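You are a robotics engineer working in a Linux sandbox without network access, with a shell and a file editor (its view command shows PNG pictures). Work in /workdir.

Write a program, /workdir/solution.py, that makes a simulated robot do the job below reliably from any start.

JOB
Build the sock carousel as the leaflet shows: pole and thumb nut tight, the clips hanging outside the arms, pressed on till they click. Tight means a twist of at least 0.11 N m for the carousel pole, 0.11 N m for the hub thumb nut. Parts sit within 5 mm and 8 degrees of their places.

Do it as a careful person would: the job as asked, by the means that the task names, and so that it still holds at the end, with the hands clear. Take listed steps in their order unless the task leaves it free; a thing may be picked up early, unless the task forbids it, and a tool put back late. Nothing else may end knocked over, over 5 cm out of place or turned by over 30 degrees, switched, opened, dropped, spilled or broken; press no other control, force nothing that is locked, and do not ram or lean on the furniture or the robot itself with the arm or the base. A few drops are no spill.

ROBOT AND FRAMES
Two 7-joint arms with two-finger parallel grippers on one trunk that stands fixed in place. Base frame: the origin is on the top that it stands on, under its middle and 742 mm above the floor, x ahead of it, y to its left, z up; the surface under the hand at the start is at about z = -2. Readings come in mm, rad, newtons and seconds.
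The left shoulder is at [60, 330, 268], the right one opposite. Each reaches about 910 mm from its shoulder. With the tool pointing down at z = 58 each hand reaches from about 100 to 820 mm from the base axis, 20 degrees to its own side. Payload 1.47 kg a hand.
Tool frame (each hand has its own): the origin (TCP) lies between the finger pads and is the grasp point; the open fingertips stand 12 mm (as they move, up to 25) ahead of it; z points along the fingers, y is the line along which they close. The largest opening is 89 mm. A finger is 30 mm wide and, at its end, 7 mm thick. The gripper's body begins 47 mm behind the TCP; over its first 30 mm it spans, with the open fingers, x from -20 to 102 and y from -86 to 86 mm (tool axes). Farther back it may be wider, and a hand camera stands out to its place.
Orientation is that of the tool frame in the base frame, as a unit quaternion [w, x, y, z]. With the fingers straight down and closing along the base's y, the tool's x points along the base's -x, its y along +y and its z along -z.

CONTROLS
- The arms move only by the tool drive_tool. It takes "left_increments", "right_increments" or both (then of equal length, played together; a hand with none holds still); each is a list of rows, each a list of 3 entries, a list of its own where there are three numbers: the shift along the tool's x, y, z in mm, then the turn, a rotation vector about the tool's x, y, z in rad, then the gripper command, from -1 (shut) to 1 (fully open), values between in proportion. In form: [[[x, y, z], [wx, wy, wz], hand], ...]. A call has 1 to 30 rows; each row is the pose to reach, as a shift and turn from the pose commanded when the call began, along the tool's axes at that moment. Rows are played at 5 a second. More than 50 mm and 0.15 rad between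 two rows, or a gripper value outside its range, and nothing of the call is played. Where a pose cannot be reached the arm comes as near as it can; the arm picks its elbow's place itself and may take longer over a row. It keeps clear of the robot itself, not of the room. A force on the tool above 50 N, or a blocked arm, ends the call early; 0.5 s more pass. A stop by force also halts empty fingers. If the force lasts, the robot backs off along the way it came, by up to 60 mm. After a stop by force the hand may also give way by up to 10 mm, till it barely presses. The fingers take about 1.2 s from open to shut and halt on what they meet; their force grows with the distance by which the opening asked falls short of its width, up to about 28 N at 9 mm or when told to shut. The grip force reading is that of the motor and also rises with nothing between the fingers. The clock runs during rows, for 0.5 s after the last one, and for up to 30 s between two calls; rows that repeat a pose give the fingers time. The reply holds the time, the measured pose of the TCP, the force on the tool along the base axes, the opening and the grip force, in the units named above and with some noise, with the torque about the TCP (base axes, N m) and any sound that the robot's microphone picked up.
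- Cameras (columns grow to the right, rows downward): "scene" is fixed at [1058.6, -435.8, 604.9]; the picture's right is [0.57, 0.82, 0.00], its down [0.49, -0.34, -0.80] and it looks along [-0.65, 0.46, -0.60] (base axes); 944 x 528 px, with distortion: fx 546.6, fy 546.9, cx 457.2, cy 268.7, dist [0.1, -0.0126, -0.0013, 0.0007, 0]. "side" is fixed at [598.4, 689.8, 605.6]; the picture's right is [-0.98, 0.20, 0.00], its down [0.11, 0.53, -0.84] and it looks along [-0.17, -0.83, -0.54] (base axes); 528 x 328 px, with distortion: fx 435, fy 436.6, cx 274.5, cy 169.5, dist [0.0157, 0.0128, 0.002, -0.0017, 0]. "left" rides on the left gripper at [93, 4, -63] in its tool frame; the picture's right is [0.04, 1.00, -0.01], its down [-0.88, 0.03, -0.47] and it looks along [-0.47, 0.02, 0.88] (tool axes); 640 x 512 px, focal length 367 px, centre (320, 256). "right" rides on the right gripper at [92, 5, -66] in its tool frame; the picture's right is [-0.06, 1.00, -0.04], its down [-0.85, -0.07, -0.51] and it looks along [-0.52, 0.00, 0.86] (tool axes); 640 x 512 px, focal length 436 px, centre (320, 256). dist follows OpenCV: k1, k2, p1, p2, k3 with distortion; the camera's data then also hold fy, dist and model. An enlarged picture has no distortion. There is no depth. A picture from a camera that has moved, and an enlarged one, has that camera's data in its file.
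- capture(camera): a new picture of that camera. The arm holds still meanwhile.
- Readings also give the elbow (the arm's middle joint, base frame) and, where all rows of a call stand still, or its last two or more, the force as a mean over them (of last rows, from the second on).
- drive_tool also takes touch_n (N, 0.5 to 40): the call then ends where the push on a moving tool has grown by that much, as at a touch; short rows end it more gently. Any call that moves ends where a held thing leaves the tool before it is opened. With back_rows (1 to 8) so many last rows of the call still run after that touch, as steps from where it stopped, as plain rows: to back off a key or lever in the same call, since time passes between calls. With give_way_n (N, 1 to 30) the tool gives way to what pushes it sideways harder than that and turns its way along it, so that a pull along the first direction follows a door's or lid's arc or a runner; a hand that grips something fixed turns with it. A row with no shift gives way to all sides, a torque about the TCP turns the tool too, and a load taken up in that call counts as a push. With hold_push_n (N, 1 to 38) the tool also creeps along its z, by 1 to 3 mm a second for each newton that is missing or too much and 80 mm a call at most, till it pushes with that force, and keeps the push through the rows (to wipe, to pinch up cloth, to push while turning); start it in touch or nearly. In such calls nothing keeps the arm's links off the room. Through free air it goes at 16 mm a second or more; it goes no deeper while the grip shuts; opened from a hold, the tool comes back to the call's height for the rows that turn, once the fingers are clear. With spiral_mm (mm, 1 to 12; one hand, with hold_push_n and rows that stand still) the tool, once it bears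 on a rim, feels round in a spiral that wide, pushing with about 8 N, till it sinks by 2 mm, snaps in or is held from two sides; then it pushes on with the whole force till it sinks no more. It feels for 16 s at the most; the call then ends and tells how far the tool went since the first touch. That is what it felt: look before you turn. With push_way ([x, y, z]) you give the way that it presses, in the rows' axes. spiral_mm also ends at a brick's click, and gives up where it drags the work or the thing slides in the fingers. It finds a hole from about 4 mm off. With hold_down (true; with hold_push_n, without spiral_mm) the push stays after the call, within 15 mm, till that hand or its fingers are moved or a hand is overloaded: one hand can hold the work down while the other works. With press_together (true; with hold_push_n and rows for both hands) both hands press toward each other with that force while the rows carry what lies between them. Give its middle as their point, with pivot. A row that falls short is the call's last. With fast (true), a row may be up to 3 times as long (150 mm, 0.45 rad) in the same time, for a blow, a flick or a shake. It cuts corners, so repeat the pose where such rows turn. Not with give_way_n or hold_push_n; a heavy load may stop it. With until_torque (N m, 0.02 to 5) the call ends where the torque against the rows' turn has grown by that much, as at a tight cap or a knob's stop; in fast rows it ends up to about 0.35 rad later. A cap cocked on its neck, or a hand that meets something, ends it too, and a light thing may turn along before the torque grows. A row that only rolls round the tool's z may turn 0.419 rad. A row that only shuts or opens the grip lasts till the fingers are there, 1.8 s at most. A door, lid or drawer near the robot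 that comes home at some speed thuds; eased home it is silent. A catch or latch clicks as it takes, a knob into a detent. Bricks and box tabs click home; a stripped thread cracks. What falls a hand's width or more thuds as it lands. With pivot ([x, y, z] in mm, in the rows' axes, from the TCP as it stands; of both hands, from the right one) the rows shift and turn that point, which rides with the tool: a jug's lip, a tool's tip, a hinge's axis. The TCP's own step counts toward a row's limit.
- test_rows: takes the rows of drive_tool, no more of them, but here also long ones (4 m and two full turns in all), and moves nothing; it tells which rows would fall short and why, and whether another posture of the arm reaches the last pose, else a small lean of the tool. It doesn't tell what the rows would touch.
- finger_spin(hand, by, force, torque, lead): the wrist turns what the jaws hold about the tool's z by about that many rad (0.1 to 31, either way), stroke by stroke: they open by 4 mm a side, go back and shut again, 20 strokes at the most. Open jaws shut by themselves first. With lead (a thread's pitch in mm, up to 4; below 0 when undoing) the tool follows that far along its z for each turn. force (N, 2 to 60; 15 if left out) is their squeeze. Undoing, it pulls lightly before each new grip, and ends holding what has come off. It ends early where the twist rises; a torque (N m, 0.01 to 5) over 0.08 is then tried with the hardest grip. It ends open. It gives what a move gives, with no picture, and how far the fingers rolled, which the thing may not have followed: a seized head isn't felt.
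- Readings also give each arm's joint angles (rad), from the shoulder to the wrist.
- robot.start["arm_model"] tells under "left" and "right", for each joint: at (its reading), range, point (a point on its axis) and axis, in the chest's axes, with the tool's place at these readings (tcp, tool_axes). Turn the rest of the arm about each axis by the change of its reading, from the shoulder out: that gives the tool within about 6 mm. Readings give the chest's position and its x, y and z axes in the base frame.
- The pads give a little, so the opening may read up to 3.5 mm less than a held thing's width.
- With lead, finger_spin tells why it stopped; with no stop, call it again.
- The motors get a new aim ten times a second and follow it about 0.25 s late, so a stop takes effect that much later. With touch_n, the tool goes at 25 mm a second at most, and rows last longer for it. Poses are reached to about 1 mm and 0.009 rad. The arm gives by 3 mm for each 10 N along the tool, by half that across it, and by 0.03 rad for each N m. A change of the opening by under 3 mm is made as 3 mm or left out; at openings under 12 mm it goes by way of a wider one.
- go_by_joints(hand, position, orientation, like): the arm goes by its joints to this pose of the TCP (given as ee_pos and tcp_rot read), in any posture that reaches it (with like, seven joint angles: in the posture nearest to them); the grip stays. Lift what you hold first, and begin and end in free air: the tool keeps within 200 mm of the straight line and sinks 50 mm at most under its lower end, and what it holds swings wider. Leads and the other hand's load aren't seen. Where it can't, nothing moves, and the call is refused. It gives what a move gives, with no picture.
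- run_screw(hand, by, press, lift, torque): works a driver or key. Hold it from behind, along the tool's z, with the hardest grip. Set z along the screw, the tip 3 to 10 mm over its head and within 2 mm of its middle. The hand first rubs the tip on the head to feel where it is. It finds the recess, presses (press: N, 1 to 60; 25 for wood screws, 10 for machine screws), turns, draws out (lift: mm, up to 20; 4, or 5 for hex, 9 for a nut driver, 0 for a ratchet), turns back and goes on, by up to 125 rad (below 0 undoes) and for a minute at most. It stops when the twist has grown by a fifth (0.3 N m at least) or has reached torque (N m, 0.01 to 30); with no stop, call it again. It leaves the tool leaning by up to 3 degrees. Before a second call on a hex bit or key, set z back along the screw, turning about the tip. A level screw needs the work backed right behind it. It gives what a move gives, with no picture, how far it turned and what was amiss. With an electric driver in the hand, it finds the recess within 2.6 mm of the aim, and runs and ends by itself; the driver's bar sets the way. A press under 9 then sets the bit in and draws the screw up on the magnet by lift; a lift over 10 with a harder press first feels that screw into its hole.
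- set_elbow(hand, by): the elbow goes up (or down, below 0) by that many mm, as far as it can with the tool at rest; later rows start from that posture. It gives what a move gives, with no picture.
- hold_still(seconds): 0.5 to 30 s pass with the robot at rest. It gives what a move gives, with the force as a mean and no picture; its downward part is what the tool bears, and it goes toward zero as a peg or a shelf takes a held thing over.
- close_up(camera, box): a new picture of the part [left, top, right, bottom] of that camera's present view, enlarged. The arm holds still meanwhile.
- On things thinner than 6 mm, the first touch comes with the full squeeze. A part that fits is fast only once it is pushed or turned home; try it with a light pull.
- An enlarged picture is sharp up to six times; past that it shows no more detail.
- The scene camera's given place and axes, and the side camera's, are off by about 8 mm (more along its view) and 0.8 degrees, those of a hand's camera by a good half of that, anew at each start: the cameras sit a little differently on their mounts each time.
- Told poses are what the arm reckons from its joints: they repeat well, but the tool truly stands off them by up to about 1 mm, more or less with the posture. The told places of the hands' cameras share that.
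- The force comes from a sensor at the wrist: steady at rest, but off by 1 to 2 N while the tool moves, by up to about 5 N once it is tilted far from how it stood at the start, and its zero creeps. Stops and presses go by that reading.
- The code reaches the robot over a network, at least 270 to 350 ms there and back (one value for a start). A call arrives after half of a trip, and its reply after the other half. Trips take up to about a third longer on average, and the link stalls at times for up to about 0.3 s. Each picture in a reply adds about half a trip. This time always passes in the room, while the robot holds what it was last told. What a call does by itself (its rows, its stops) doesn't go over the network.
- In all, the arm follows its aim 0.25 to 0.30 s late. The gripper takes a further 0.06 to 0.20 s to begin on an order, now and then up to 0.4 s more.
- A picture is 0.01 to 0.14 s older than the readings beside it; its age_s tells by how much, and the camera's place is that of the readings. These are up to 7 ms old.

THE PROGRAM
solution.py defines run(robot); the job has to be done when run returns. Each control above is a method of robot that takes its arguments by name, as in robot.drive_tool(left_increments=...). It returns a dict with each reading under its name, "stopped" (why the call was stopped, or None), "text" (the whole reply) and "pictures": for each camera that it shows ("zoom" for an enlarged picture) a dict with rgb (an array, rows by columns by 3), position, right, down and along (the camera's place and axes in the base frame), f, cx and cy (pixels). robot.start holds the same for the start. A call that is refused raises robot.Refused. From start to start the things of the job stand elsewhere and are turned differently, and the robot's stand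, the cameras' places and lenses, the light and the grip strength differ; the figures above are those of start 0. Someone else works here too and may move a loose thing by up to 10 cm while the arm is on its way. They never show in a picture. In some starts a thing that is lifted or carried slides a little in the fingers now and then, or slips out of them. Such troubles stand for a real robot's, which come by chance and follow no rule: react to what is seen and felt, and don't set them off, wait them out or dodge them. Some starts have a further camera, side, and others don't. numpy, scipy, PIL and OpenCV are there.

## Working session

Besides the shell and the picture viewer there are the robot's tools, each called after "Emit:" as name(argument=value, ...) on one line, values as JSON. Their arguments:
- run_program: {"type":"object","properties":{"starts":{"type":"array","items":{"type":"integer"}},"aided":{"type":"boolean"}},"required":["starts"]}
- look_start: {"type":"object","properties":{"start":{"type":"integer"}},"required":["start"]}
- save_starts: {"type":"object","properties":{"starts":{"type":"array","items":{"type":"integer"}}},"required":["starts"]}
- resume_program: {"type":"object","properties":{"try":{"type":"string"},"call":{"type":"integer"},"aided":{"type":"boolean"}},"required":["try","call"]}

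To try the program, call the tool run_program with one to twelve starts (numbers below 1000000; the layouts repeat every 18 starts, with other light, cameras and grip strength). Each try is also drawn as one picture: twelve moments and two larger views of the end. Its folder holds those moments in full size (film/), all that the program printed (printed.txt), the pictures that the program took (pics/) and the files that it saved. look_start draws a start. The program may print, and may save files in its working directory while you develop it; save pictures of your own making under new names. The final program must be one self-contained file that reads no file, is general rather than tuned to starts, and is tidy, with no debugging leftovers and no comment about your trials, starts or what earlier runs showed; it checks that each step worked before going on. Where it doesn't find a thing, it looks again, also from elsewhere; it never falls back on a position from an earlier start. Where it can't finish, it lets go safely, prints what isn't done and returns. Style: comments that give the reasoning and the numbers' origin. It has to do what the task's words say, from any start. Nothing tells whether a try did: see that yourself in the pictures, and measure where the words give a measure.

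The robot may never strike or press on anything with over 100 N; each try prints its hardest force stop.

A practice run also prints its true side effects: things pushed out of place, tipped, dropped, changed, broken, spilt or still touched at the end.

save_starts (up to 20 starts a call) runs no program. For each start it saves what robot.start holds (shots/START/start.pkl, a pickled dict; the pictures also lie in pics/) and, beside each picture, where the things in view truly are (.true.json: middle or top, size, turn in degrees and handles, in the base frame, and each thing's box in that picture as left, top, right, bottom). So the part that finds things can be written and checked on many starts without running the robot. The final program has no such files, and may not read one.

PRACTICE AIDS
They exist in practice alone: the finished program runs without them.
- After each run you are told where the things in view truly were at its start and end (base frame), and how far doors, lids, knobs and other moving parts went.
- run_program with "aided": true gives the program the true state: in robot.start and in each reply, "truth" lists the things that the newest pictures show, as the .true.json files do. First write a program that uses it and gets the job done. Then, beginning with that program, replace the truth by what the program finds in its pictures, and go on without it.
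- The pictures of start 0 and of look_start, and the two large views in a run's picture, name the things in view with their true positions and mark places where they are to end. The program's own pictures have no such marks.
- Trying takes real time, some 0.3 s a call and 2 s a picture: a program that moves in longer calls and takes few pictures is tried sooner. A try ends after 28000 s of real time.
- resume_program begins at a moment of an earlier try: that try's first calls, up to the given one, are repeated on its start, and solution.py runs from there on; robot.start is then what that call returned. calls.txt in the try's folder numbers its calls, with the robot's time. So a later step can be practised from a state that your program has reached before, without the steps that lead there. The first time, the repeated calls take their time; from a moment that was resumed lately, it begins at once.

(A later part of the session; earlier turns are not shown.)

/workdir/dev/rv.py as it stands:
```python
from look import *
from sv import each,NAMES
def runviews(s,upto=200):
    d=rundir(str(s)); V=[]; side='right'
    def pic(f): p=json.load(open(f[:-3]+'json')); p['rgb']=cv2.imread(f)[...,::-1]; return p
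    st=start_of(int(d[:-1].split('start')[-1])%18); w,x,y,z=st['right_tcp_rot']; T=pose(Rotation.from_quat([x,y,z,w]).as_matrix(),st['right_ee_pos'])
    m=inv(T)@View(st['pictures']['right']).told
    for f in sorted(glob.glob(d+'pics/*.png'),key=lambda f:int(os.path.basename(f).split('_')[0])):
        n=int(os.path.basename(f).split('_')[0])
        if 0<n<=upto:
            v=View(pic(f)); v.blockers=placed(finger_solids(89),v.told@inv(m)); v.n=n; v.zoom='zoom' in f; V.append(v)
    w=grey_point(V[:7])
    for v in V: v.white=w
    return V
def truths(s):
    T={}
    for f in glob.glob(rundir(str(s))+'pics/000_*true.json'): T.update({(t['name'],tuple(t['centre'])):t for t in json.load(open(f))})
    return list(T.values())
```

```bash
cd /workdir && cat src/k_look.py
```

```text
# --------------------------------------------------------------------------
# How the parts go together, and close looks at them.
# --------------------------------------------------------------------------

# In the leaflet's order. parent: the kind that a part goes on. seats: its places there.
# entry: how high over its seat it first meets the parent. inside: the height under which it is
# surely in and not on the rim. feel: the push (N) that finding the way in may take; only the arms'
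# pegs are a tight fit. capture: how far apart tries may lie without missing the way in.
Joint = namedtuple("Joint", "parent seats entry inside feel capture")
JOINTS = {"pole": Joint("base", [shift(z=25.8)], 14.1, 7.5, 3.0, 1.7),
          "hub": Joint("pole", [shift(z=169.5)], 53.5, 3.0, 3.0, 1.1),
          "arm": Joint("hub", [turn(EZ, k * np.pi / 3) @ shift(18, 0, 20) for k in range(6)], 16.0, 12.5, 9.0, 0.9),
          "cover": Joint("pole", [shift(z=199.5)], 23.5, 3.0, 3.0, 0.9),
          "nut": Joint("pole", [shift(z=210.7)], 12.3, 10.7, 3.0, 1.1),
          "clip": Joint("arm", [shift(88, 0, 10)], 7.0, 4.0, 4.0, 0.9)}


def levelled(T):
    return frame(T[:3, 3], EZ, T[:3, 0])


def free_seats(scene, kind):
    """The places that are still open to a part of this kind: (parent, seat), and their upright poses."""
    joint, seats = JOINTS[kind.name], []
    for parent, seat in itertools.product(scene.having(joint.parent, "fitted"), joint.seats):
        seat = pose(seat[:3, :3], seat[:3, 3] * scene.scale)
        if not any(part.parent is parent and norm((part.seat - seat)[:3, 3]) < 1 for part in scene.built()):
            seats += [(parent, twin) for twin in kind.twins(seat)]
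    return seats, [levelled(parent.T @ seat) for parent, seat in seats]


def misfit(kind, seat, T):
    """How high a part at T stands over the seat, how far its middle is aside, and by what angle it is askew."""
    off = inv(seat) @ T
    return (off[2, 3], norm((apply(off, kind.shape.middle) - kind.shape.middle)[:2]),
            np.arccos(min(off[2, 2], 1)) if kind.round else apart(seat, T)[1])


def on_seat(kind, seat, T):
    height, aside, angle = misfit(kind, seat, T)
    return -6 < height < JOINTS[kind.name].entry + 3 and aside < 10 and angle < 15 * DEG


def adopt(scene, kind, T):
    """If T is on a free seat, adds a part there. Tells whether it was."""
    for (parent, seat), goal in zip(*free_seats(scene, kind)):
        if on_seat(kind, goal, T):
            # The hub and the cover need no more than their weight to go home.
            part = Part(kind, T, "fast" if kind.name in ("hub", "cover") else "set")
            part.parent, part.seat = parent, seat
            scene.parts.append(part)
            note('adopted', kind.name, misfit(kind, goal, T))
            return True
    return False


def close_views(hand, point, radius, without, nearest=230):
    """Three enlarged pictures of a point, from as near as the arm gets."""
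    views = []
    for distance in (nearest, 340, 480):
        if len(views) < 3:
            views += hand.look_round(point, distance, 3 - len(views), 55, radius, without)
    if len(views) < 2:
        raise Trouble("the camera can't get a view")
    return views


def inspect(hand, part):
    """Measures a part that lies loose or is in the other hand. A loose one that isn't there is struck off."""
    scene, kind = hand.scene, part.kind
    others, radius = scene.solids([part]), kind.shape.size / 2 + 14
    views = close_views(hand, part.middle, radius, [part])
    guesses = [part.T] + [shift(*3 * way) @ part.T for way in (*np.eye(3), *-np.eye(3))]
    if part.state == "loose":
        guesses += [T for _, T in recognise(kind, views, scene.table, part.middle, radius, 3, 0.4, others)
                    if vacant(scene, kind, T, [part])]
    _, T = right_way_up(kind, views, best_fit(views, kind.shape, guesses, 3, 0.4, others)[1], 0.4, others)
    # Each of the arm's postures has a small error of its own, so the cameras may give a little.
    T = fit(views, kind.shape, T, 1.2, 0.3, (3, 3, 3, 0.1, 0.1, 0.1), others, dict.fromkeys(views, 0.3))
    sure = support(views, kind.shape, T, 0.4, others)
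    note('inspect', kind.name, len(views), sure, 'moved', *apart(T, part.T), apply(T, kind.shape.middle), 'up', T[2, 2], LOOK(views, kind, T))
    if sure > kind.proof:
        part.T = T
        return
    if part.state == "loose":
        scene.strike_off(part)
    raise Trouble(f"the {kind.name} is not where it was")


def search(hand, name, thorough):
    """Looks for a missing part: round where it was last seen, along the board, on the carousel, and all round."""
    scene, views, known = hand.scene, [], len(hand.scene.having(name))
    hand.other.rest()
    if scene.last_seen is not None:
        point = np.append(scene.last_seen[:2], scene.table + 20)
        views += hand.look_round(point, 380, 5, 65)
        if not thorough:
            find_parts(scene, views, point, 200, scene.table, 0.1)
    if scene.lacks(name):
        views += tour(hand)
        if not thorough:
            find_parts(scene, views, scene.board[:3, 3], 500, scene.table, 0.1)
    for hub in scene.having("hub", "fitted") if scene.lacks(name) else ():
        find_parts(scene, hand.look_round(hub.middle, 300, 4, 55), hub.middle, 150, hub.middle[2] + 10, 0.1)
    if scene.lacks(name):
        views += tour(hand, [(-430, 30), (-380, 300), (-130, 430), (130, 430), (400, 300), (500, 30), (250, -120), (-50, -120)],
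                      430, 78)
        find_parts(scene, views, scene.board[:3, 3], 700, scene.table)
    scene.sought = name
    if len(scene.having(name)) == known and not scene.having(name, "loose"):
        raise Trouble(f"a missing {name} is nowhere to be seen")


def turns_with_hub(part):
    return part.kind.name in ("hub", "arm", "clip")


def carousel_terms(scene, views, place, hiding=()):
    """The fitted parts in each of the views, for align; place(part, x) is a part's pose."""
    return [(view, part.kind.shape, lambda x, part=part: place(part, x), [*scene.solids([part]), *hiding])
            for part in scene.parts if part.state == "fitted" for view in views]


def agreement(scene, views, hiding=()):
    """The share of the fitted parts' edges that the views bear out."""
    counts = [edge_counts(views, part.kind.shape, part.T, 0.6, [*scene.solids([part]), *hiding])
              for part in scene.parts if part.state == "fitted"]
    return sum(met for met, _ in counts) / max(sum(total for _, total in counts if total > 8), 8)


def refit_carousel(scene, views, sigma, first, slack=None, hiding=()):
    """Fits the carousel as a whole: it may have shifted, and the hub with all that it carries may have turned and rocked."""
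    pivot = shift(*(scene.having("hub", "fitted") + scene.built())[0].middle)

    def place(part, x):
        return pivot @ pose(rot(x[3:] * turns_with_hub(part)), x[:3]) @ inv(pivot) @ part.T

    x = align(carousel_terms(scene, views, place, hiding), sigma, narrowing(first, 0.35), slack)
    for part in scene.built():
        part.T = place(part, x)
    note('  refit', x[:3], x[3:] / DEG, [agreement(scene, [view], hiding) for view in views])


def find_turn(scene, views, hiding=()):
    """Finds how far the hub has spun, to 2 degrees, from its sockets and from where arms stand out."""
    for hub in scene.having("hub", "fitted"):
        riders, angles = [part for part in scene.built() if turns_with_hub(part)], np.arange(0, 360, 2) * DEG
        spins = [shift(*hub.middle) @ turn(EZ, angle) @ shift(*-hub.middle) for angle in angles]
        others, arms = [*scene.solids(riders), *hiding], scene.having("arm", "fast", "fitted")

        def evidence(part, count, within, cover):
            # Chance alone bears out up to 0.4 of the edges.
            return [np.dot(edge_counts(views, part.kind.shape, S @ part.T, within, others + cover), (1, -0.4)) for S in spins[:count]]

        score = np.tile(evidence(hub, 30, 0.8, []), 6) * (len(arms) < 4) - 6 * np.sqrt(np.abs(wrap(angles)))
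        first = evidence(arms[0], 180, 1.3, hub.solids()) if arms else None
        for arm in arms:
            score += np.roll(first, round((azimuth(arms[0].seat[:, 3]) - azimuth(arm.seat[:, 3])) / angles[1]))
        note('  turn', wrap(angles[score.argmax()]) / DEG, score.max() - np.sort(score[np.abs(wrap(angles - angles[score.argmax()])) > 0.1])[-1])
        for part in riders:
            part.T = spins[score.argmax()] @ part.T


def find_carousel(hand, views):
    """Fits the carousel to the hand's views. Tells whether they agree with it."""
    scene = hand.scene
    # A pole that has just come is all that shows up there.
    if scene.having("pole", "set", "fast"):
        return True
    before = [(part, part.T) for part in scene.built()]
    for first in (3, 7):
        if first > 3 or not scene.having("nut", "fitted"):
            find_turn(scene, views)
        refit_carousel(scene, views, (5, 5, 1, 0.03, 0.03, 0.2), first)
        if agreement(scene, views) > (0.4 if first > 3 else 0.5):
            return True
    for part, T in before:
        part.T = T
    return False


def swing_arms(scene, views):
    """An arm has some play in its socket, which makes millimetres at its pin."""
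    for arm in scene.having("arm", "fitted"):
        clips = [part for part in scene.built() if part.parent is arm]
        guesses = [arm.parent.T @ arm.seat @ turn(EZ, angle * DEG) for angle in range(-8, 9, 2)]
        sure, T = best_fit(views, arm.kind.shape, guesses, 1.8, 0.5, scene.solids([arm]), (0.3, 1, 1, FIXED, 0.02, 0.02), True)
        note('  swing', sure, azimuth((inv(guesses[4]) @ T)[:, 0]) / DEG, apply(inv(arm.T) @ T, 85 * EX) - 85 * EX)
        if sure > 0.35:
            arm.T = T
        for clip in clips:
            if clip.state == "fitted":
                clip.T = arm.T @ clip.seat


def measure_carousel(hand):
    """Measures where the carousel stands now, and checks the part that came last."""
    scene, (base,), built = hand.scene, hand.scene.having("base"), hand.scene.built()
    # Only the clips need the arms' far ends in the picture.
    wide = bool(scene.having("nut", "fast", "fitted") + scene.having("clip", "fitted"))
    for attempt in range(2):
        top = np.append(base.T[:2, 3], max(s.high[2] for part in built for s in part.solids()) - 30)
        views = close_views(hand, top, 135 if wide else 70, built, 270 if wide else 230)
        if find_carousel(hand, views):
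            break
        if attempt:
            raise Trouble("the carousel is not as it was")
        # It has been shifted by more than a fit bridges, so look for its base from higher up.
        move = shift(*(find_base(scene, hand.look_round(base.T[:3, 3], 480, 4, 55, without=built)) - base.T)[:3, 3])
        for part in built:
            part.T = move @ part.T
    if wide:
        swing_arms(scene, views)
    for part in built:
        if part.state != "fitted":
            check_seat(scene, views, part)
    # A part that has gone missing may have stayed on a seat.
    for kind in (scene.kinds[name] for name in JOINTS if scene.lacks(name)):
        for seat in free_seats(scene, kind)[1][::len(kind.twins(np.eye(4)))]:
            sure, T = fit_on_seat(kind, views, seat, scene.solids())
            if sure > kind.proof + 0.1 and scene.lacks(kind.name):
                adopt(scene, kind, T)
    # Keep the fixed cameras true to the top of the carousel as it grows.
    for watcher in scene.watchers if not wide and all(part.state == "fitted" for part in built) else ():
        view = watcher.snap(top, 80, hand)
        refit_carousel(scene, [view], [FIXED] * 6, 4, {view: 1.5})
        note('  watcher', view.eye - watcher.whole.eye, agreement(scene, [view]), LOOK([view], built[-1].kind, built[-1].T))
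        if agreement(scene, [view]) > 0.45:
            watcher.whole.T = view.T


def fit_on_seat(kind, views, seat, others, likely=()):
    """The support and the pose of a part that is somewhere on its way down to the seat."""
    entry = JOINTS[kind.name].entry
    guesses = [*likely] + [shift(z=z) @ seat for z in np.linspace(0, entry, int(entry / 4) + 2)]
    if kind.name == "hub":
        guesses += [seat @ turn(EZ, angle * DEG) for angle in (15, 30, 45)]
    if kind.name == "arm":
        guesses += [seat @ turn(EZ, angle * DEG) for angle in (-4, 4)]
    if kind.name == "pole":
        # Until it is screwed on, it leans by a few degrees.
        guesses += [shift(z=4) @ seat @ turn(heading(angle * DEG), lean * DEG) for angle in range(0, 360, 45) for lean in (1.5, 4)]
    return best_fit(views, kind.shape, guesses, 3, 0.5, others, (3, 3, 3, 0.05, 0.05, 0.1), True)


def check_seat(scene, views, part):
    """Sees whether a part is down in its place, still stands high on it, or isn't there."""
    kind, seat = part.kind, part.parent.T @ part.seat
    sure, T = fit_on_seat(kind, views, seat, scene.solids([part]), [part.T])
    height, aside, angle = misfit(kind, seat, T)
    note('  seat', kind.name, part.state, sure, 'H', height, 'aside', aside, 'angle', angle / DEG, LOOK(views, kind, T))
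    if sure < 0.8 * kind.proof or not on_seat(kind, seat, T):
        scene.strike_off(part)
        raise Trouble(f"the {kind.name} is not on its seat")
    part.T = T
    if part.state == "fast":
        # Within the 5 mm and 8 degrees that the job allows. The shiny pole's height is the least sure.
        if height > (4.5 if kind.name == "pole" else 2.5) or aside > 5 or angle > 7 * DEG:
            part.state = "loose" if kind.name in ("hub", "cover") else "set"
            raise Trouble(f"the {kind.name} is not right down")
        part.state, part.T = "fitted", frame(seat[:3, 3], EZ, T[:3, 0]) if kind.round else seat
        if kind.round:
            refit_carousel(scene, views, (5, 5, 1, 0.03, 0.03, 0.2), 2)


def look_at_load(hand):
    shape = hand.load.kind.shape
    return hand.snap(apply(hand.T @ hand.hold, shape.middle), shape.size / 2 + 18)


def check_hold(hand, views, slack=None):
    """Sees how the part sits in the fingers. The pads fix it across the jaws, but it may have slid or
    swung between them. The first of the views is the hand's own. With slack, the cameras are held
    to the carousel, so that the part is measured against that."""
    kind, others, before = hand.load.kind, hand.scene.solids(), hand.T @ hand.hold
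    pads, end = apply(hand.T, (tip_reach(hand.gap) - 6) * EZ), before[:3, 3]
    sight = unit(end - views[0].eye)
    pads = frame(pads, np.cross(np.cross(hand.T[:3, 1], sight), hand.T[:3, 1]), np.cross(hand.T[:3, 1], sight))
    # A shift along the line of sight or a swing toward the camera shows only from another side.
    second = any(norm(np.cross(sight, unit(end - view.eye))) > 0.35 and len(kind.shape.visible(view, before, others)[0]) > 14
                 for view in views[1:])
    small = (0.6, 0.6, 0.6, 0.01, 0.02, 0.01) if second else (0.6, 0.6, 0.04, 0.005, 0.001, 0.005)

    def fitted(guess, first, sigma, anchors=()):
        def place(x):
            return nudged(pads, x) @ inv(pads) @ guess

        terms = [(view, kind.shape, place, others) for view in views]
        T = place(align([*terms, *anchors], sigma, narrowing(first, 0.3), slack if anchors else None))
        met, total = edge_counts(views, kind.shape, T, 0.35, others)
        # Of poses that fit alike, the one that has moved least is the likeliest.
        return met / total - 0.004 * norm(apply(T - before, kind.shape.core)).mean(), total - met, T

    sure, missed, T = fitted(before, 1.8, small)
    slid = max((fitted(pads @ shift(x, 0, z) @ turn(EY, angle * DEG) @ inv(pads) @ before, 3.5, (4, 0.6, 4, 0.01, 0.16, 0.01))
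                for x, z in ((0, 0), (5, 0), (-5, 0), (0, 5), (0, -5)) for angle in (0, -10, 10)), key=lambda found: found[0])
    has_slid = slid[0] > max(sure + (0.07 if second else 0.25), 0.4) and slid[1] < missed - 2
    note('  hold', kind.name, len(views), int(second), sure, int(missed), (inv(hand.T) @ T - hand.hold)[:3, 3], apart(T, before)[1] / DEG, 'SLID' if has_slid else 'slid', slid[0], int(slid[1]), (inv(hand.T) @ slid[2] - hand.hold)[:3, 3], apart(slid[2], before)[1] / DEG)
    if has_slid:
        sure, _, T = slid
    if slack:
        hiding = placed(kind.solids, T)
        sure, _, T = fitted(T, 1.0, small, carousel_terms(hand.scene, views, lambda part, x: part.T, hiding))
    note('  held', sure, (inv(hand.T) @ T - hand.hold)[:3, 3], apart(T, before)[1] / DEG, LOOK(views, kind, T))
    # Against a background of its own colour the part can't be made out; then it is taken to sit as it did.
    if sure > 0.3:
        hand.hold = inv(hand.T) @ T


def line_up(hand):
    """Measures the held part and the carousel in the same pictures, so that the cameras' and the arm's errors cancel."""
    scene, hiding = hand.scene, hand.load_solids()
    own, point = look_at_load(hand), (hand.T @ hand.hold)[:3, 3] - 10 * EZ
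    slack = {own: 0.3, **{watcher.snap(point, 75, hand): 1.0 for watcher in scene.watchers}}
    if not scene.having("nut", "fitted"):
        find_turn(scene, list(slack), hiding)
    refit_carousel(scene, list(slack), (FIXED, FIXED, FIXED, 0.003, 0.003, 0.03), 2.5, slack, hiding)
    slack = {view: give for view, give in slack.items() if view is own or agreement(scene, [view], hiding) > 0.35}
    check_hold(hand, list(slack), slack)
```

```bash
cd /workdir && cat src/f_parts.py src/i_grasp.py
```

```text
# --------------------------------------------------------------------------
# The parts. Sizes are measured from close pictures of a full-size kit; each
# kit has one scale for all of them, which is measured anew at the start.
# --------------------------------------------------------------------------

def ramp(x, low, high):
    return np.clip((x - low) / (high - low), 0, 1)


# How well colours suit a material, from 0 to 1. Red over blue is about 1.4 for the board; the
# orange plastic has 2.7 or more, and 1.5 or more of red over green. The added counts damp the grain.

def wooden(rgb):
    warmth = (rgb[..., 0] + 6) / (rgb[..., 2] + 6)
    return ramp(warmth, 1.18, 1.32) * ramp(warmth, 3.0, 2.4)


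def orange(rgb):
    r, g, b = np.moveaxis(rgb + 6, -1, 0)
    return ramp(r / g * np.sqrt(r / b), 1.62, 2.1)


def teal(rgb):
    return ramp((rgb[..., 1] + 6) / (rgb[..., 0] + 6), 1.15, 1.4)


def grey(rgb):
    r, g, b = np.moveaxis(rgb + 12, -1, 0)
    return ramp(np.minimum(np.minimum(r, g), b) / np.maximum(np.maximum(r, g), b), 0.68, 0.84)


def pale(rgb):
    return grey(rgb) * ramp(rgb[..., 2], 20, 220)


def dark(rgb):
    return grey(rgb) * ramp(rgb[..., 1], 160, 60)


Grasp = namedtuple("Grasp", "T width cost")

# A way to lie: the size of the face that shows from above, how high over the
# table that face may be, and the poses that the part may have, seen from it.
Lie = namedtuple("Lie", "size heights poses")


def lie(size, heights, middle, depth, ups, along=EX, turns=(0, 180), slopes=(0,)):
    """The part's point middle is depth under the face, one of its axes ups is up, and along is the face's length."""
    return Lie(size, heights, [shift(z=-depth) @ turn(EZ, angle * DEG) @ turn(EY, slope * DEG) @ inv(frame(middle, up, along))
                               for up in ups for angle in turns for slope in slopes])


class Kind:
    """A kind of part, in its own frame: z is up when it is fitted, and the origin is where it seats.
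    round_ says that its turn about z does not matter. Each of the pinches is a box between two
    faces that the pads may close on, along the box's y. proof is the least share of its edges
    that pictures must bear out."""

    def __init__(self, name, count, scale, solids, colour, pinches, lies, round_=False, pitch=2.0, proof=0.5):
        self.name, self.count, self.round, self.proof = name, count, round_, proof
        self.shape = Shape([s.scaled(scale) for s in solids], pitch, colour)
        self.solids = self.shape.bulk
        self.balls = np.vstack([Solid(s.T, np.maximum(s.half, 4), s.round).balls(10) for s in self.solids])
        self.lies = [Lie(np.multiply(size, scale), np.multiply(heights, scale),
                         [pose(T[:3, :3], T[:3, 3] * scale) for T in poses]) for size, heights, poses in lies]
        # The turns that leave it looking much the same.
        levels = [[T for T in poses if np.abs(T[2, :3]).max() > 0.999] for _, _, poses in self.lies]
        self.flips = [np.eye(4)] + [inv(poses[0]) @ T for poses in levels for T in poses[1:]]
        rows = sorted((row for pinch, cost in pinches for row in self.grasps_on(pinch.scaled(scale), cost)),
                      key=lambda row: row[2])
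        self.grasps = [Grasp(*row) for row in rows]

    def twins(self, T):
        """The poses that are as good as T."""
        return [T @ turn(EZ, angle) for angle in np.arange(0, 360 if self.round else 1, 22.5) * DEG]

    def grasps_on(self, pinch, cost):
        """Rows of (tool pose, width, cost). Good grasps have much of the pads on the part,
        come from above, and lie near the line along which the part is pushed home."""
        width, half = 2 * pinch.half[1], pinch.half
        tip = tip_reach(width)
        face = np.array(list(itertools.product(np.linspace(-1, 1, 21), [0], np.linspace(-1, 1, 21)))) * half
        gripper = np.vstack([s.balls(12) for s in finger_solids(width + 2) + palm_solids(shift(z=-500))])
        sites = [np.linspace(-1, 1, int(h / 9) + 1) * (h - 12) if h > 20 else [0] for h in half[::2]]
        rows = []
        # At the end of the arm's reach the lean has to be just right.
        angles = np.array([*range(0, 181, 15), 22, 26, 36] if self.round else [*range(0, 360, 15), 22, -22]) * DEG
        for x, z, angle, depth, aside in itertools.product(
                *sites, angles, (-2, -0.5, 1, 2.5, 4, 6, 10, 16), [0] if half[::2].max() > 20 else (0, -9, 9, -12, 12)):
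            tool = shift(x, 0, z) @ turn(EY, angle + np.pi) @ shift(aside, 0, depth - tip)
            p = apply(inv(tool), face)
            touching = face[(np.abs(p[:, 0]) < 14) & (p[:, 2] < tip - 1) & (p[:, 2] > tip - 34)]
            bite = min(np.ptp(touching[:, ::2], axis=0) / np.minimum(2 * half[::2], 14)) if len(touching) else 0
            # A round part must be held past its middle, or it would be squeezed out.
            if bite > 0.29 and (not self.round or np.ptp(touching[:, 0]) > 1.7 * half[0]):
                tool, touching = pinch.T @ tool, apply(pinch.T, touching)
                lever, spread = norm(touching.mean(0)[:2]), norm(touching - touching.mean(0)).mean()
                area = len(touching) / len(face) * 4 * half[0] * half[2]
                slant = np.arccos(np.clip(-tool[2, 2], -1, 1))
                rows += [(tool @ turn(EZ, flip), width, cost + lever / 60 + 1 / spread + 2 / np.sqrt(area) + 0.4 * slant
                          + 0.2 / min(bite, 1) + 0.02 * abs(aside) + 0.005 * depth) for flip in (0, np.pi)]
        free = room(carried(gripper, [row[0] for row in rows]), self.solids, 2) > 0
        return [row for row, ok in zip(rows, free) if ok]


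def hub_solids():
    sockets = [box((13.85, 22.15), 8.3, (5, 20), hole=True).placed(turn(EZ, k * np.pi / 3)) for k in range(6)]
    return [rod(56, (0, 20)), rod(8.4, (0, 20), hole=True), *sockets]


def base_solids():
    return [rod(136, (0, 10.75), 2.3), rod(28, (15.7, 15.8)), rod(24, (24.8, 25.8)), rod(8, (25, 38.9)),
            rod(6, (39.4, 39.9))]


def make_kinds(scale):
    return {kind.name: kind for kind in (
        Kind("base", 1, scale, base_solids(), grey, [], [lie([136], [11, 21], 5 * EZ, 5, [EZ], turns=[0])],
             round_=True, pitch=3.0, proof=0.4),
        Kind("hub", 1, scale, hub_solids(), orange, [(box(4, 56, (0, 20)), 0)],
             [lie([56], [20, 30], 10 * EZ, 10, [EZ, -EZ], turns=(0, 20, 40)),
              lie([56, 20], [33, 43], 10 * EZ, 5, [EY])], round_=True),
        Kind("cover", 1, scale, [rod(56, (0, 3.45), 0.8), rod(22, (2.5, 11.2), 0.5), rod(8.4, (0, 11.2), hole=True)],
             orange, [(box(4, 22, (3.5, 11.2)), 0), (box(4, 56, (0, 3.45)), 0)],
             [lie([56], [4, 13, 21], 2 * EZ, 1, [EZ, -EZ], turns=[0])], round_=True),
        Kind("nut", 1, scale, [rod(30, (4.3, 15), 0.8), rod(20, (0, 5.3), 0.3), rod(9, (0, 15), hole=True)],
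             dark, [(box(4, 30, (4.3, 15)), 0), (box(4, 20, (0, 4.3)), 0.5)],
             [lie([30], [11, 17, 23], 10 * EZ, 3, [EZ, -EZ], turns=(0, 90), slopes=(-22, 0, 22)),
              lie([30, 12], [20, 30], 9 * EZ, 5, [EY])], round_=True),
        Kind("pole", 1, scale, [rod(18, (0, 169.7), 0.5), rod(7.8, (168, 222.7), 0.9)], grey, [(box(10, 18, (50, 140)), 0)],
             [lie([168, 18], [9, 19, 28], 84 * EZ, 0, [EX], EZ, slopes=(-5, 0, 5))], round_=True, proof=0.4),
        Kind("arm", 6, scale, [box((-4, 95), 12, (0, 10), 1.1), box(8, 8, (-15, 1), 0.3),
                               box((85.5, 90.5), 5, (9, 17), 0.3)], pale,
             [(box((4, 94), 12, (0, 10)), 0), (box((10, 82), 10, 12).placed(shift(z=5) @ turn(EX, np.pi / 2)), 0),
              (box(8, 8, (-15, 0)).placed(turn(EZ, np.pi / 2)), 2), (box(8, 8, (-15, 0)), 2)],
             [lie([99, 12], [11, 20, 29, 38, 47], (45.5, 0, 5), 4, [EZ, EY, -EY, -EZ], slopes=(-12, 0, 12))]),
        Kind("clip", 6, scale, [box((-7, 23), 14, (8.3, 13), 0.8), box(14, 14, (0, 9.3), 0.5),
                                box((9.4, 13.1), 12.2, (-15, 9.3), 0.4), box((18.4, 22.2), 12.2, (-15, 9.3), 0.4),
                                box((9.4, 22.2), 12.2, (-32, -14), 0.4), box((11, 21), 11, (-44, -31), 1.5)], teal,
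             [(box(14, 30, (0, 13)).placed(shift(8) @ turn(EZ, np.pi / 2)), 0), (box((-7, 15), 14, (0, 13)), 0.7),
              (box(12.2, 12.8, (-32, -10)).placed(shift(15.8) @ turn(EZ, np.pi / 2)), 1.5),
              (box((9.4, 22.2), 12.2, (-32, -10)), 1.5)],
             [lie([30, 14], [57, 65, 73], (8, 0, 13), 0, [EZ]),
              lie([55, 14], [12, 22], (15.8, 0, -15), 6, [EY, -EY, -EX], EZ),
              lie([53, 14], [22, 32], (22, 0, -15), 0, [EX], EZ, slopes=(-22, 22))], proof=0.4))}


class Part:
    """One part. It is loose, then held, set on its seat, made fast, and fitted once pictures
    show it in its place. From "set" on, seat is that place as seen from the part parent."""

    def __init__(self, kind, T, state="loose"):
        self.kind, self.T, self.state = kind, T, state
        self.parent, self.seat, self.taken_from, self.tries = None, None, T, 0

    @property
    def middle(self):
        return apply(self.T, self.kind.shape.middle)

    def solids(self):
        return placed(self.kind.solids, self.T)


# --------------------------------------------------------------------------
# Choosing grasps.
# --------------------------------------------------------------------------

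PLAY = 9.0      # the jaws stand this much wider than a part when they come and go
BACK = 40.0     # and they come and go straight along the fingers for this far
LIFT = 60.0     # a part is first raised by this much, which clears the rails and the spindle
HOVER = 25.0    # and it arrives this far over what it goes on

Station = namedtuple("Station", "cost hand grasp opening tool q target")


def raised(hand, tools, lift):
    """The tool poses raised by lift; at the end of the arm's reach, also drawn in so as to need no more of it."""
    wrists, tools = hand.chain.to_wrist(tools), np.array(tools)
    excess = np.maximum(norm(wrists + lift * EZ) - np.maximum(norm(wrists), 700), 0)
    tools[..., :3, 3] += lift * EZ - excess[..., None] * unit(wrists)
    return tools


def stations(hand, grasps, poses, solids, lift, play=PLAY):
    """The ways for the hand to hold a part at one of the poses with one of the grasps, the best first.
    The open fingers must come and go freely, and the hand must be able to rise by lift."""
    if not len(grasps) or not len(poses):
        return []
    tools = (np.array(poses)[None] @ np.array([g.T for g in grasps])[:, None]).reshape(-1, 4, 4)
    widths = np.repeat([g.width for g in grasps], len(poses))
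    # The wrist reaches 725 mm from the shoulder at the most.
    index = np.flatnonzero(norm(hand.chain.to_wrist(tools)) < 725)
    for barred in hand.barred:
        index = index[np.abs((tools[index] - barred) / (0.3, 0.3, 0.3, 15)).max((1, 2)) > 1]
    free = np.full(len(tools), 6.0)
    # The first test takes only every ninth ball, to weed out most of the grasps cheaply.
    for wider, back, up, stride in ((play, 0, 0, 9), (play, 0, 0, 1), (0, 0, 0, 1), (play, BACK / 3, 0, 1),
                                    (play, BACK, 0, 1), (0, 0, lift / 5, 1), (0, 0, lift / 2, 1), (0, 0, lift, 1)):
        for width in np.unique(widths[index]):
            some = index[widths[index] == width]
            balls = carried(hand.balls(width + wider, True)[::stride], shift(z=up) @ tools[some] @ shift(z=-back))
            free[some] = np.minimum(free[some], room(balls, solids, 6))
        index = index[free[index] > 1.0]
    ways = [(k, q) for k, some in zip(index, hand.chain.postures(tools[index]) if len(index) else ()) for q in some]
    if not ways:
        return []
    index, Q = (np.array(column) for column in zip(*ways))
    gripper, parked = hand.balls(widths.max() + play), hand.other.whole_body(hand.other.rest_posture())
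    good = hand.clearance(Q, solids, gripper, parked, at_work=True) > 12
    for away in (tools[index] @ shift(z=-BACK), raised(hand, tools[index], lift)):
        beside, reached = hand.chain.solve(away, Q)
        good &= reached & (np.abs(beside - Q).max(1) < 0.7)
        good &= hand.clearance(beside, solids, gripper, parked, at_work=True) > 12
    found = []
    for k, q in zip(index[good], Q[good]):
        grasp = grasps[k // len(poses)]
        found.append(Station(grasp.cost + 1.2 / free[k] + hand.chain.strain(q), hand, grasp, grasp.width + play,
                             tools[k], q, k % len(poses)))
    return sorted(found, key=lambda station: station.cost)


def best_of_each(found):
    """Of the stations, only the best one for each grasp."""
    return sorted({id(s.grasp): s for s in found[::-1]}.values(), key=lambda station: station.cost)


def batches(kind):
    size = 12 if kind.round else 60
    return [kind.grasps[first:first + size] for first in range(0, len(kind.grasps), size)]


def beside_grasp(giver, kind, held, grasps):
    """Those of the grasps with which the other hand can come to a part while the giver holds it and then leaves."""
    grasps = [Grasp(T @ g.T, g.width, g.cost) for g in grasps for T in kind.twins(np.eye(4))[::2]]
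    for comes, leaves in ((0, 0), (BACK / 2, 0), (BACK, 0), (0, BACK / 2), (0, BACK)):
        solids = [s for wider in (0, PLAY) for s in giver.solids(held.T @ shift(z=-leaves), held.width + wider)]
        kept = []
        for width in {g.width for g in grasps}:
            some = [g for g in grasps if g.width == width]
            balls = np.vstack([giver.other.balls(width + wider, True) for wider in (0, PLAY)])
            # Each of the two arms may stand a millimetre off its told place.
            free = room(carried(balls, [g.T @ shift(z=-comes) for g in some]), solids, 8)
            kept += [Grasp(g.T, g.width, g.cost + 1 / gap) for g, gap in zip(some, free) if gap > 2.5]
        grasps = kept
    return sorted(grasps, key=lambda g: g.cost)


def meeting(giver, held, grasp):
    """The two stations at which the other hand can take over with the grasp, over the middle of the table; or None."""
    taker, solids = giver.other, giver.scene.solids()
    # Each gripper is to point from its own side toward the other.
    axes = frame(np.zeros(3), held.T[:3, 2] - grasp.T[:3, 2] + 0.002 * (grasp.T - held.T)[:3, 3], held.T[:3, 0])
    poses = [frame((x, 0, z), taker.chain.shoulder - giver.chain.shoulder, EX) @ turn(EZ, angle * DEG) @ inv(axes)
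             for x in (300, 400, 500) for z in (160, 260, 420) for angle in range(0, 360, 30)
             if min(s.distance(np.array([x, 0, z])) for s in solids) > 110]
    gives, takes = stations(giver, [held], poses, solids, 0), stations(taker, [grasp], poses, solids, 0)
    pairs = [(give, take) for give in gives for take in takes if give.target == take.target]
    for give, take in sorted(pairs, key=lambda pair: pair[0].cost + pair[1].cost + pair[0].tool[2, 3] / 400):
        if all(a.hand.clearance(a.q, solids, a.hand.balls(a.opening), b.hand.chain.balls(b.q) + BERTH)[0] > 16
               for a, b in ((give, take), (take, give))):
            return give, take
    return None


def passing(giver, kind, held, finals, builder):
    """The meeting that comes next on the way to the builder's holding the part by one of the finals; or None.
    If the builder has it now, the other hand must take it so that it can give it back."""
    if giver is not builder:
        grasps = beside_grasp(giver, kind, held, finals)[:4]
    else:
        grasps = beside_grasp(giver, kind, held, kind.grasps[::1 + len(kind.grasps) // 300])
        grasps = [(g.cost + back[0].cost, k, g) for k, g in enumerate(grasps[::1 + len(grasps) // 40])
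                  for back in [beside_grasp(giver.other, kind, g, finals)] if back]
        grasps = [g for _, _, g in sorted(grasps)[:6]]
    for grasp in grasps:
        pair = meeting(giver, held, grasp)
        if pair and (giver is not builder or passing(giver.other, kind, grasp, finals, builder)):
            return pair
    return None
```

```bash
cd /workdir && cat dev/t7.py; echo ------; cat dev/t5.py; echo ------; cat dev/look.py; echo -----; cat dev/note.py exp/real.py; echo ----; cat dev/t_creep.py
```

```text
from rv import *
import time
V0,part,T,sc,R,L=look('81','c1296',True)
A=[v for v in runviews(81,1400) if v.n>1258 and not v.zoom]
for v in A: v.T=v.told@R.fix; v.white=R.white
print(len(A),sc.last_seen); k=sc.kinds['clip']
for V,c,r in ((A[:5],np.append(sc.last_seen[:2],0),200),(A[:20],sc.board[:3,3],500),(A,sc.board[:3,3],700)):
    t=time.time(); f=recognise_leaning(sc,k,V,sc.table,c,r)
    print(round(time.time()-t),[(round(float(s),2),apply(T,k.shape.middle).round(),round(float(overlap(k.shape,T,sc.solids())),1)) for s,T in f])
p=Part(k,f[0][1]); sc.parts.append(p); pickle.dump(p.T,open('/tmp/lean.pkl','wb'))
t=time.time(); s=first_grasp(R,p); print(time.time()-t,s.hand.name,s.cost,s.grasp.T.round(2),s.tool.round(2),s.grasp.width)
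------
from rv import *
for s,n in (('78','c61'),('85',1),('80',1),('72',1)):
    V0,part,T,sc,R,L=look(s,1,True)
    st=pickle.load(open(rundir(s)+'look%s.pkl'%n,'rb'))[3]; hub=Part(sc.kinds['hub'],st['parts'][0][1])
    V=[v for v in runviews(s,78) if v.rgb.shape[1]<900 or v.zoom]; V=[v for v in V if norm(v.eye-hub.middle)<800][:30]
    for v in V: v.T=v.told@st['hands']['right']['fix']
    board=Shape([s.scaled(sc.scale) for s in board_solids()], 4); B=sc.having('base')[0]
    things=[[board,st['sc']['board']],[B.kind.shape,B.T],[hub.kind.shape,hub.T]]
    W=[v for v in V if not v.zoom]
    def rep(): print(s,len(V),len(W),[round(float(support(W,sh,T,.7)),2) for sh,T in things],round(support([v for v in V if v.zoom],*things[2],.3),2),round(support(W,*things[0],1.5),2))
    rep()
    x=align([(v,sh,lambda x,v=v,T=T,k=k: v.T@inv(nudged(v.T,x[:6]))@shift(*x[6+3*k:9+3*k])@T,()) for k,(sh,T) in enumerate(things) for v in (V if k==2 else W)],[1,1,1,.005,.005,.01]+[2]*9,narrowing(2,.4))
    for v in V: v.T=nudged(v.T,x[:6])
    for k,t in enumerate(things): t[1]=shift(*x[6+3*k:9+3*k])@t[1]
    print(x[:3].round(2),(x[3:6]/DEG).round(2),x[6:].round(1)); rep()
    if n!=1: print('vs third', (inv(R.fix)@inv(V[0].told)@V[0].T)[:3,3].round(2),(rotvec((inv(R.fix)@inv(V[0].told)@V[0].T)[:3,:3])/DEG).round(2))
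------
from lib import *
def rundir(d): return f'/tmp/mock{d[1:]}/' if d[0]=='m' else sorted(glob.glob(f'/workdir/runs/*{d}' if '_' in d else f'/workdir/runs/*_start{d}'))[-1]+'/'
def SC0():
    import lib; m=lib.make_kinds; lib.make_kinds=lambda s:None; d=Scene().__dict__; lib.make_kinds=m; return d
def look(d,n,hands=False):
    P,name,T,st=pickle.load(open(rundir(d)+f'look{n}.pkl','rb'))
    V=[unpack(dict(p,rgb=cv2.imdecode(p['jpg'],1))) for p in P]; sc=Scene.__new__(Scene); sc.__dict__.update(SC0()); H=[]
    if hands:
        class R: start=start_of(int(rundir(d)[:-1].split('start')[-1].split('mock')[-1])%18)
        H=[Hand(R,k,sc) for k in ('right','left')]; H[0].other,H[1].other=H[::-1]
    RESTORE(st,sc,H); sc.fence.append(box((-2000, -650), (-600, 250), (-200, 330)).placed(sc.board)); k=sc.kinds[name]; part=min(sc.having(name),key=lambda p:norm(p.middle-apply(T,k.shape.middle))-1e4*(p.state=='held'))
    return (V,part,T,sc,*H)
if __name__=='__main__':
    ims=[]; a=[x for x in sys.argv[1:] if x[0]!='-']
    for x in a:
        d,n=x.split(':'); V,p,T,sc=look(d,n)
        ims+=[label(v.rgb.copy() if '-raw' in sys.argv else draw(v,p.kind.shape,T,others=sc.solids([p])),x) for v in V]
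    tile(ims,min(3,len(ims)),w=None if len(ims)<3 else 480)
-----
def note(*a):
    def f(x):
        if isinstance(x,(float,np.floating)): return '%.2f'%x if abs(x)<10 else '%.1f'%x
        if isinstance(x,np.ndarray): return '['+' '.join('%.1f'%v for v in x.ravel())+']'
        if isinstance(x,(list,tuple)): return '('+' '.join(f(v) for v in x)+')'
        return str(x)
    NOTE(' '.join(f(x) for x in a))
NOTE=print

DEV=dict(n=0,dir=None)
def LOOK(views,kind,T):
    import pickle
    if DEV['dir'] is None: return ''
    DEV['n']+=1
    P=[dict(jpg=cv2.imencode('.jpg',v.rgb,[cv2.IMWRITE_JPEG_QUALITY,97,cv2.IMWRITE_JPEG_SAMPLING_FACTOR,cv2.IMWRITE_JPEG_SAMPLING_FACTOR_444])[1],position=v.told[:3,3],along=v.told[:3,2],right=v.told[:3,0],f=v.f,cx=v.centre[0],cy=v.centre[1],white=v.white,T=v.T,blockers=[(s.T,s.half,s.round) for s in v.blockers]) for v in views]
    pickle.dump((P,kind.name,T,STATE(DEV['hand'])),open(DEV['dir']+'look%d.pkl'%DEV['n'],'wb'))
    return '#%d'%DEV['n']
def STATE(h):
    sc=h.scene; ix=lambda p: None if p is None or p not in sc.parts else sc.parts.index(p)
    return dict(sc={k:getattr(sc,k) for k in ('scale','table','board','leaflet')},furniture=[(s.T,s.half,s.round) for s in sc.furniture],main=h.name,
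        parts=[(p.kind.name,p.T,p.state,ix(p.parent),p.seat,p.taken_from) for p in sc.parts],
        hands={x.name:dict({k:getattr(x,k) for k in ('T','q','gap','grip','fix','white','hold','calibrated','mount','aim')},load=ix(x.load)) for x in (h,h.other)})
def RESTORE(st,sc,hands=()):
    sc.__dict__.update(st['sc']); sc.kinds=make_kinds(sc.scale); sc.furniture=[Solid(*x) for x in st['furniture']]
    sc.parts=[Part(sc.kinds[p[0]],p[1],p[2]) for p in st['parts']]
    for p,x in zip(sc.parts,st['parts']): p.parent,p.seat,p.taken_from=None if x[3] is None else sc.parts[x[3]],x[4],x[5]
    for h in hands:
        h.__dict__.update(st['hands'][h.name]); h.load=None if h.load is None else sc.parts[h.load]
    return sc
def CLOCK(): return ''
import time
_build=build; _survey=survey; _add=add_part
DEV['dir']=''
def NOTE(x):
    with open('log.txt','a') as f: f.write(x+'\n')
_print=print
def print(*a):
    x=' '.join(map(str,a)); NOTE(x+' c%d'%DEV['calls'])
    if x.startswith('Setback') and 'hand' in DEV:
        import pickle; pickle.dump(([],'base',np.eye(4),STATE(DEV['hand'])),open('lookc%d.pkl'%DEV['calls'],'wb'))
    if x[0]!=' ': _print(x[:110].replace('Setback: ',''))
def survey(hand):
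    DEV['hand']=hand; DEV['t0']=time.time(); DEV['hand']=_survey(hand); return DEV['hand']
_call=Hand.call
def call(self,control,**k):
    r=_call(self,control,**k); DEV['t']=r['t']
    if r['stopped'] and control!='finger_spin': print('  STOP',control,r['stopped'],self.T[:3,3].round(),self.force)
    if r.get('heard'): print('  HEARD',r['heard'])
    return r
Hand.call=call
def CLOCK(): return 't %d real %d'%(DEV['t'],time.time()-DEV['t0'])
_LOOK=LOOK; _init=Hand.__init__
class Spy:
    def __init__(s,r): s.r=r; DEV['calls']=0
    def __getattr__(s,n):
        f=getattr(s.r,n)
        if n in('start','Refused'): return f
        def g(**k):
            try: r=f(**k)
            except s.r.Refused as e:
                NOTE('  REFUSED %s %s'%(n,str(e)[:150])); raise
            DEV['calls']+=1
            if n in('capture','close_up'): DEV['truth']=r.get('truth')
            return r
        return g
NAMES={'arm hub':'hub','hub cover':'cover','carousel arm':'arm','carousel pole':'pole','hub thumb nut':'nut','sock clip':'clip'}
def LOOK(views,kind,T):
    m=apply(T,kind.shape.middle); tr=[t for t in DEV.get('truth') or [] if NAMES.get(t['name'])==kind.name]; x=''
    if tr: t=min(tr,key=lambda t:norm(m-t['centre'])); x=' E%s %d/%d'%(np.round(m-t['centre'],1),np.arccos(np.clip(T[2,2],-1,1))/DEG+.5,t['tilt'])
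    x+=''.join(' yaw%d'%t['yaw'] for t in DEV.get('truth') or [] if t['name']=='arm hub' and kind.name in('arm','clip','nut'))
    return _LOOK(views,kind,T)+' c%d'%DEV['calls']+x
_run0=run
def run(robot): _run0(Spy(robot))
----
from look import *
import re,lib
lib_mk=lib.make_kinds
def state(d,n): return pickle.load(open(d+f'look{n}.pkl','rb'))
def rel(st,T):
    s=st['sc']['scale']; X=inv(st['sc']['board'])@T
    # head's inner bottom corners
    c=apply(X,np.array([[-7,-7,0],[-7,7,0]])*s); foot=apply(X,np.array([16,0,-44])*s)
    over=c[:,1]+49*s
    yaw=np.arctan2(X[0,0],-X[1,0])/DEG
    return 'x%4.0f over %4.1f %4.1f yaw%4.0f lean(out %4.1f side %4.1f) z %4.1f foot %4.1f'%(X[0,3]/s,*over,yaw,-np.arcsin(X[2,0])/DEG,np.arcsin(X[2,1])/DEG,c[:,2].mean()-46*s,foot[2])
for d in sorted(glob.glob('/workdir/runs/%s_start*/'%sys.argv[1])):
    if len(sys.argv)>2 and d[:-1].split('start')[1] not in sys.argv[2:]: continue
    L=open(d+'log.txt').read(); st=state(d,1)[3]
    ins=[int(n) for n in re.findall(r'inspect clip \d 0\.[4-9].* #(\d+)',L)]
    later=[state(d,n)[2] for n in ins]
    print(d[-12:],'scale %.3f'%st['sc']['scale'])
    for p in sorted([p for p in st['parts'] if p[0]=='clip'],key=lambda p:(inv(st['sc']['board'])@p[1])[0,3]):
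        n=[T for T in later if norm((T-p[1])[:3,3])<9]
        print('  ',rel(st,p[1]),'|',rel(st,n[0])[5:52] if n else '-')
```

```bash
cd /workdir && grep -n "^def \|^class \|^[A-Z_]* =" src/a_geom.py src/b_solids.py src/d_view.py src/e_fit.py src/e_spot.py; sed -n '/^def align/,$p' src/e_fit.py
```

```text
src/a_geom.py:15:DEG = np.pi / 180
src/a_geom.py:18:def unit(v):
src/a_geom.py:23:def norm(v):
src/a_geom.py:27:def rot(vec):
src/a_geom.py:31:def rotvec(R):
src/a_geom.py:35:def pose(R=None, p=(0, 0, 0)):
src/a_geom.py:43:def shift(x=0.0, y=0.0, z=0.0):
src/a_geom.py:47:def turn(axis, angle):
src/a_geom.py:51:def inv(T):
src/a_geom.py:55:def apply(T, points):
src/a_geom.py:59:def frame(p, z, x):
src/a_geom.py:69:def heading(angle, elevation=0.0):
src/a_geom.py:74:def azimuth(v):
src/a_geom.py:78:def wrap(angle, period=2 * np.pi):
src/a_geom.py:82:def apart(A, B):
src/a_geom.py:87:def between(A, B, t):
src/a_geom.py:92:def nudged(T, step):
src/b_solids.py:6:class Solid:
src/b_solids.py:56:def box(x, y, z, fillet=0.0, hole=False):
src/b_solids.py:62:def rod(diameter, z, fillet=0.0, hole=False):
src/b_solids.py:66:def placed(solids, T):
src/b_solids.py:70:def carried(balls, poses):
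src/b_solids.py:79:def room(balls, solids, enough=20.0):
src/b_solids.py:94:def room_between(a, b):
src/d_view.py:5:class View:
src/d_view.py:64:def grey_point(views):
src/d_view.py:71:def hidden(points, eye, solids, grow=0.0):
src/e_fit.py:5:FIXED = 1e-4    # the sigma of a parameter that a fit is to leave alone
src/e_fit.py:8:class Shape:
src/e_fit.py:73:class Edges:
src/e_fit.py:114:def align(terms, sigma, reaches, slack=None):
src/e_fit.py:149:def about(T, pivot):
src/e_fit.py:155:def narrowing(first, last):
src/e_fit.py:160:def fit(views, shape, T, first=3.0, last=0.4, sigma=(10, 10, 10, 0.3, 0.3, 0.3), others=(), slack=None):
src/e_fit.py:166:def edge_counts(views, shape, T, within, others):
src/e_fit.py:179:def support(views, shape, T, within=0.5, others=()):
src/e_fit.py:183:def overlap(shape, T, solids):
src/e_fit.py:189:def best_fit(views, shape, guesses, first, last, others=(), sigma=(10, 10, 10, 0.3, 0.3, 0.3), mated=False):
src/e_spot.py:6:def level_map(views, colour, origin, cells, step, least):
src/e_spot.py:30:def stencil(outline, angle, step):
src/e_spot.py:41:def spots(views, colour, size, levels, around, radius, most, step=2.0, least=2):
def align(terms, sigma, reaches, slack=None):
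    """Finds the parameters x, about zero within sigma, that lay the shapes' edges on the pictures'.
    A term is (view, shape, place, others): place(x) is the shape's pose as that view sees it, and the
    others may hide it. Each of the reaches (mm) is one round, from coarse to fine. slack maps views to
    how far (mm) their cameras may stand off their told places; those cameras are moved to where they fit."""
    slack = slack or {}
    n, loose = len(sigma), list(slack)
    sigma = np.concatenate([sigma, np.repeat([slack[view] for view in loose], 3)])
    x, steps, visible = np.zeros(len(sigma)), np.diag(sigma[:n] * 1e-3), {}
    for count, reach in enumerate(reaches):
        H, g = np.diag(sigma ** -2.0), -x / sigma ** 2
        for k, (view, shape, place, others) in enumerate(terms):
            T = place(x[:n])
            if count % 3 == 0:
                visible[k] = shape.visible(view, T, others)
            if len(visible[k][0]) < 4:
                continue
            edges = Edges(view, shape, T, reach, visible[k])
            moved, used = [place(x[:n] + step) for step in steps], list(range(n))
            if view in slack:
                moved += [shift(*-axis * slack[view] * 1e-3) @ T for axis in np.eye(3)]
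                used += [n + 3 * loose.index(view) + i for i in range(3)]
            moved = np.array(moved)
            pixels = view.project(edges.points @ moved[:, :3, :3].transpose(0, 2, 1) + moved[:, None, :3, 3])
            J = ((pixels - edges.pixels) * edges.normal).sum(-1) / (sigma[used, None] * 1e-3)
            weighted = J * edges.weights() / edges.reach ** 2
            H[np.ix_(used, used)] += weighted @ J.T
            g[used] += weighted @ edges.offset
        change = np.linalg.solve(H, g)
        x += change
        for view, move in zip(loose, change[n:].reshape(-1, 3)):
            view.T = shift(*move) @ view.T
    return x[:n]


def about(T, pivot):
    """The function that moves the pose T by six parameters, turning it round its point pivot."""
    there, back = T @ shift(*pivot), shift(*-np.asarray(pivot, float))
    return lambda x: nudged(there, x) @ back


def narrowing(first, last):
    rounds = max(2, int(np.ceil(np.log(first / last) / np.log(1.45))) + 1)
    return [first, *np.geomspace(first, last, rounds)]


def fit(views, shape, T, first=3.0, last=0.4, sigma=(10, 10, 10, 0.3, 0.3, 0.3), others=(), slack=None):
    """The pose near T, up to about first mm off, at which the shape fits the views."""
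    place = about(T, shape.middle)
    return place(align([(view, shape, place, others) for view in views], sigma, narrowing(first, last), slack))


def edge_counts(views, shape, T, within, others):
    """How many of the shape's visible edge samples the pictures bear out, and of how many."""
    met, total = 0.0, 8.0
    for view in views:
        visible = shape.visible(view, T, others)
        if len(visible[0]) >= 4:
            edges = Edges(view, shape, T, within, visible)
            weight = np.where(edges.outer | shape.rim[edges.index], 1.0, 0.4)
            met += (weight * edges.strength * (np.abs(edges.offset) < edges.reach)).sum()
            total += weight.sum()
    return met, total


def support(views, shape, T, within=0.5, others=()):
    return np.divide(*edge_counts(views, shape, T, within, others))


def overlap(shape, T, solids):
    """How deep the shape at T would reach into the solids."""
    points = apply(T, shape.core)
    return -min([s.distance(points).min() for s in solids] + [0])


def best_fit(views, shape, guesses, first, last, others=(), sigma=(10, 10, 10, 0.3, 0.3, 0.3), mated=False):
    """Fits the shape from each of the guesses: the support and the pose of the fit that explains
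    most. The share alone would favour a pose that shows few edges, like a hub upside down.
    Unless it is mated with them, a pose that reaches into the others counts half."""
    fits = [fit(views, shape, T, first, last, sigma, others) for T in guesses]
    met, total = np.array([edge_counts(views, shape, T, last, others) for T in fits]).T
    met *= [0.5 if not mated and overlap(shape, T, others) > 3 else 1 for T in fits]
    best = np.argmax(met / total * met ** 0.5)
    return met[best] / total[best], fits[best]
```

```bash
cd /workdir && sed -i 's/^print(len(A),sc.last_seen)/sc.last_seen=np.array([500.,-200,0]); print(len(A))/' dev/t7.py && timeout 550 ./py dev/t7.py 2>&1 | tail -20
```

```text
62
2 [(0.16, array([424., -95.,  -3.]), 25.2), (0.16, array([416., -85.,  -8.]), 28.4), (0.12, array([ 320., -109.,   29.]), 0.0), (0.0, array([524.,   3.,  56.]), 0.0)]
3 [(0.16, array([423., -98., -10.]), 33.7), (0.14, array([ 408., -102.,    9.]), 16.1)]
10 [(0.45, array([ 620., -948.,   24.]), 0.0), (0.38, array([ 618., -917.,   36.]), 0.0), (0.31, array([ 616., -892.,   47.]), 0.0), (0.31, array([ 604., -908.,   40.]), 0.0), (0.29, array([ 609., -857.,   60.]), 0.0), (0.2, array([ 589., -823.,   55.]), 0.0), (0.1, array([ 590., -818.,   73.]), 0.0)]
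0.41400575637817383 right 2.3866555896421646 [[-0.93  0.   -0.37 13.35]
 [ 0.    1.    0.    0.  ]
 [ 0.37  0.   -0.93 29.83]
 [ 0.    0.    0.    1.  ]] [[   1.      0.01    0.06  628.69]
 [   0.06   -0.37   -0.93 -907.35]
 [   0.01    0.93   -0.37   39.98]
 [   0.      0.      0.      1.  ]] 13.235395641549532
```

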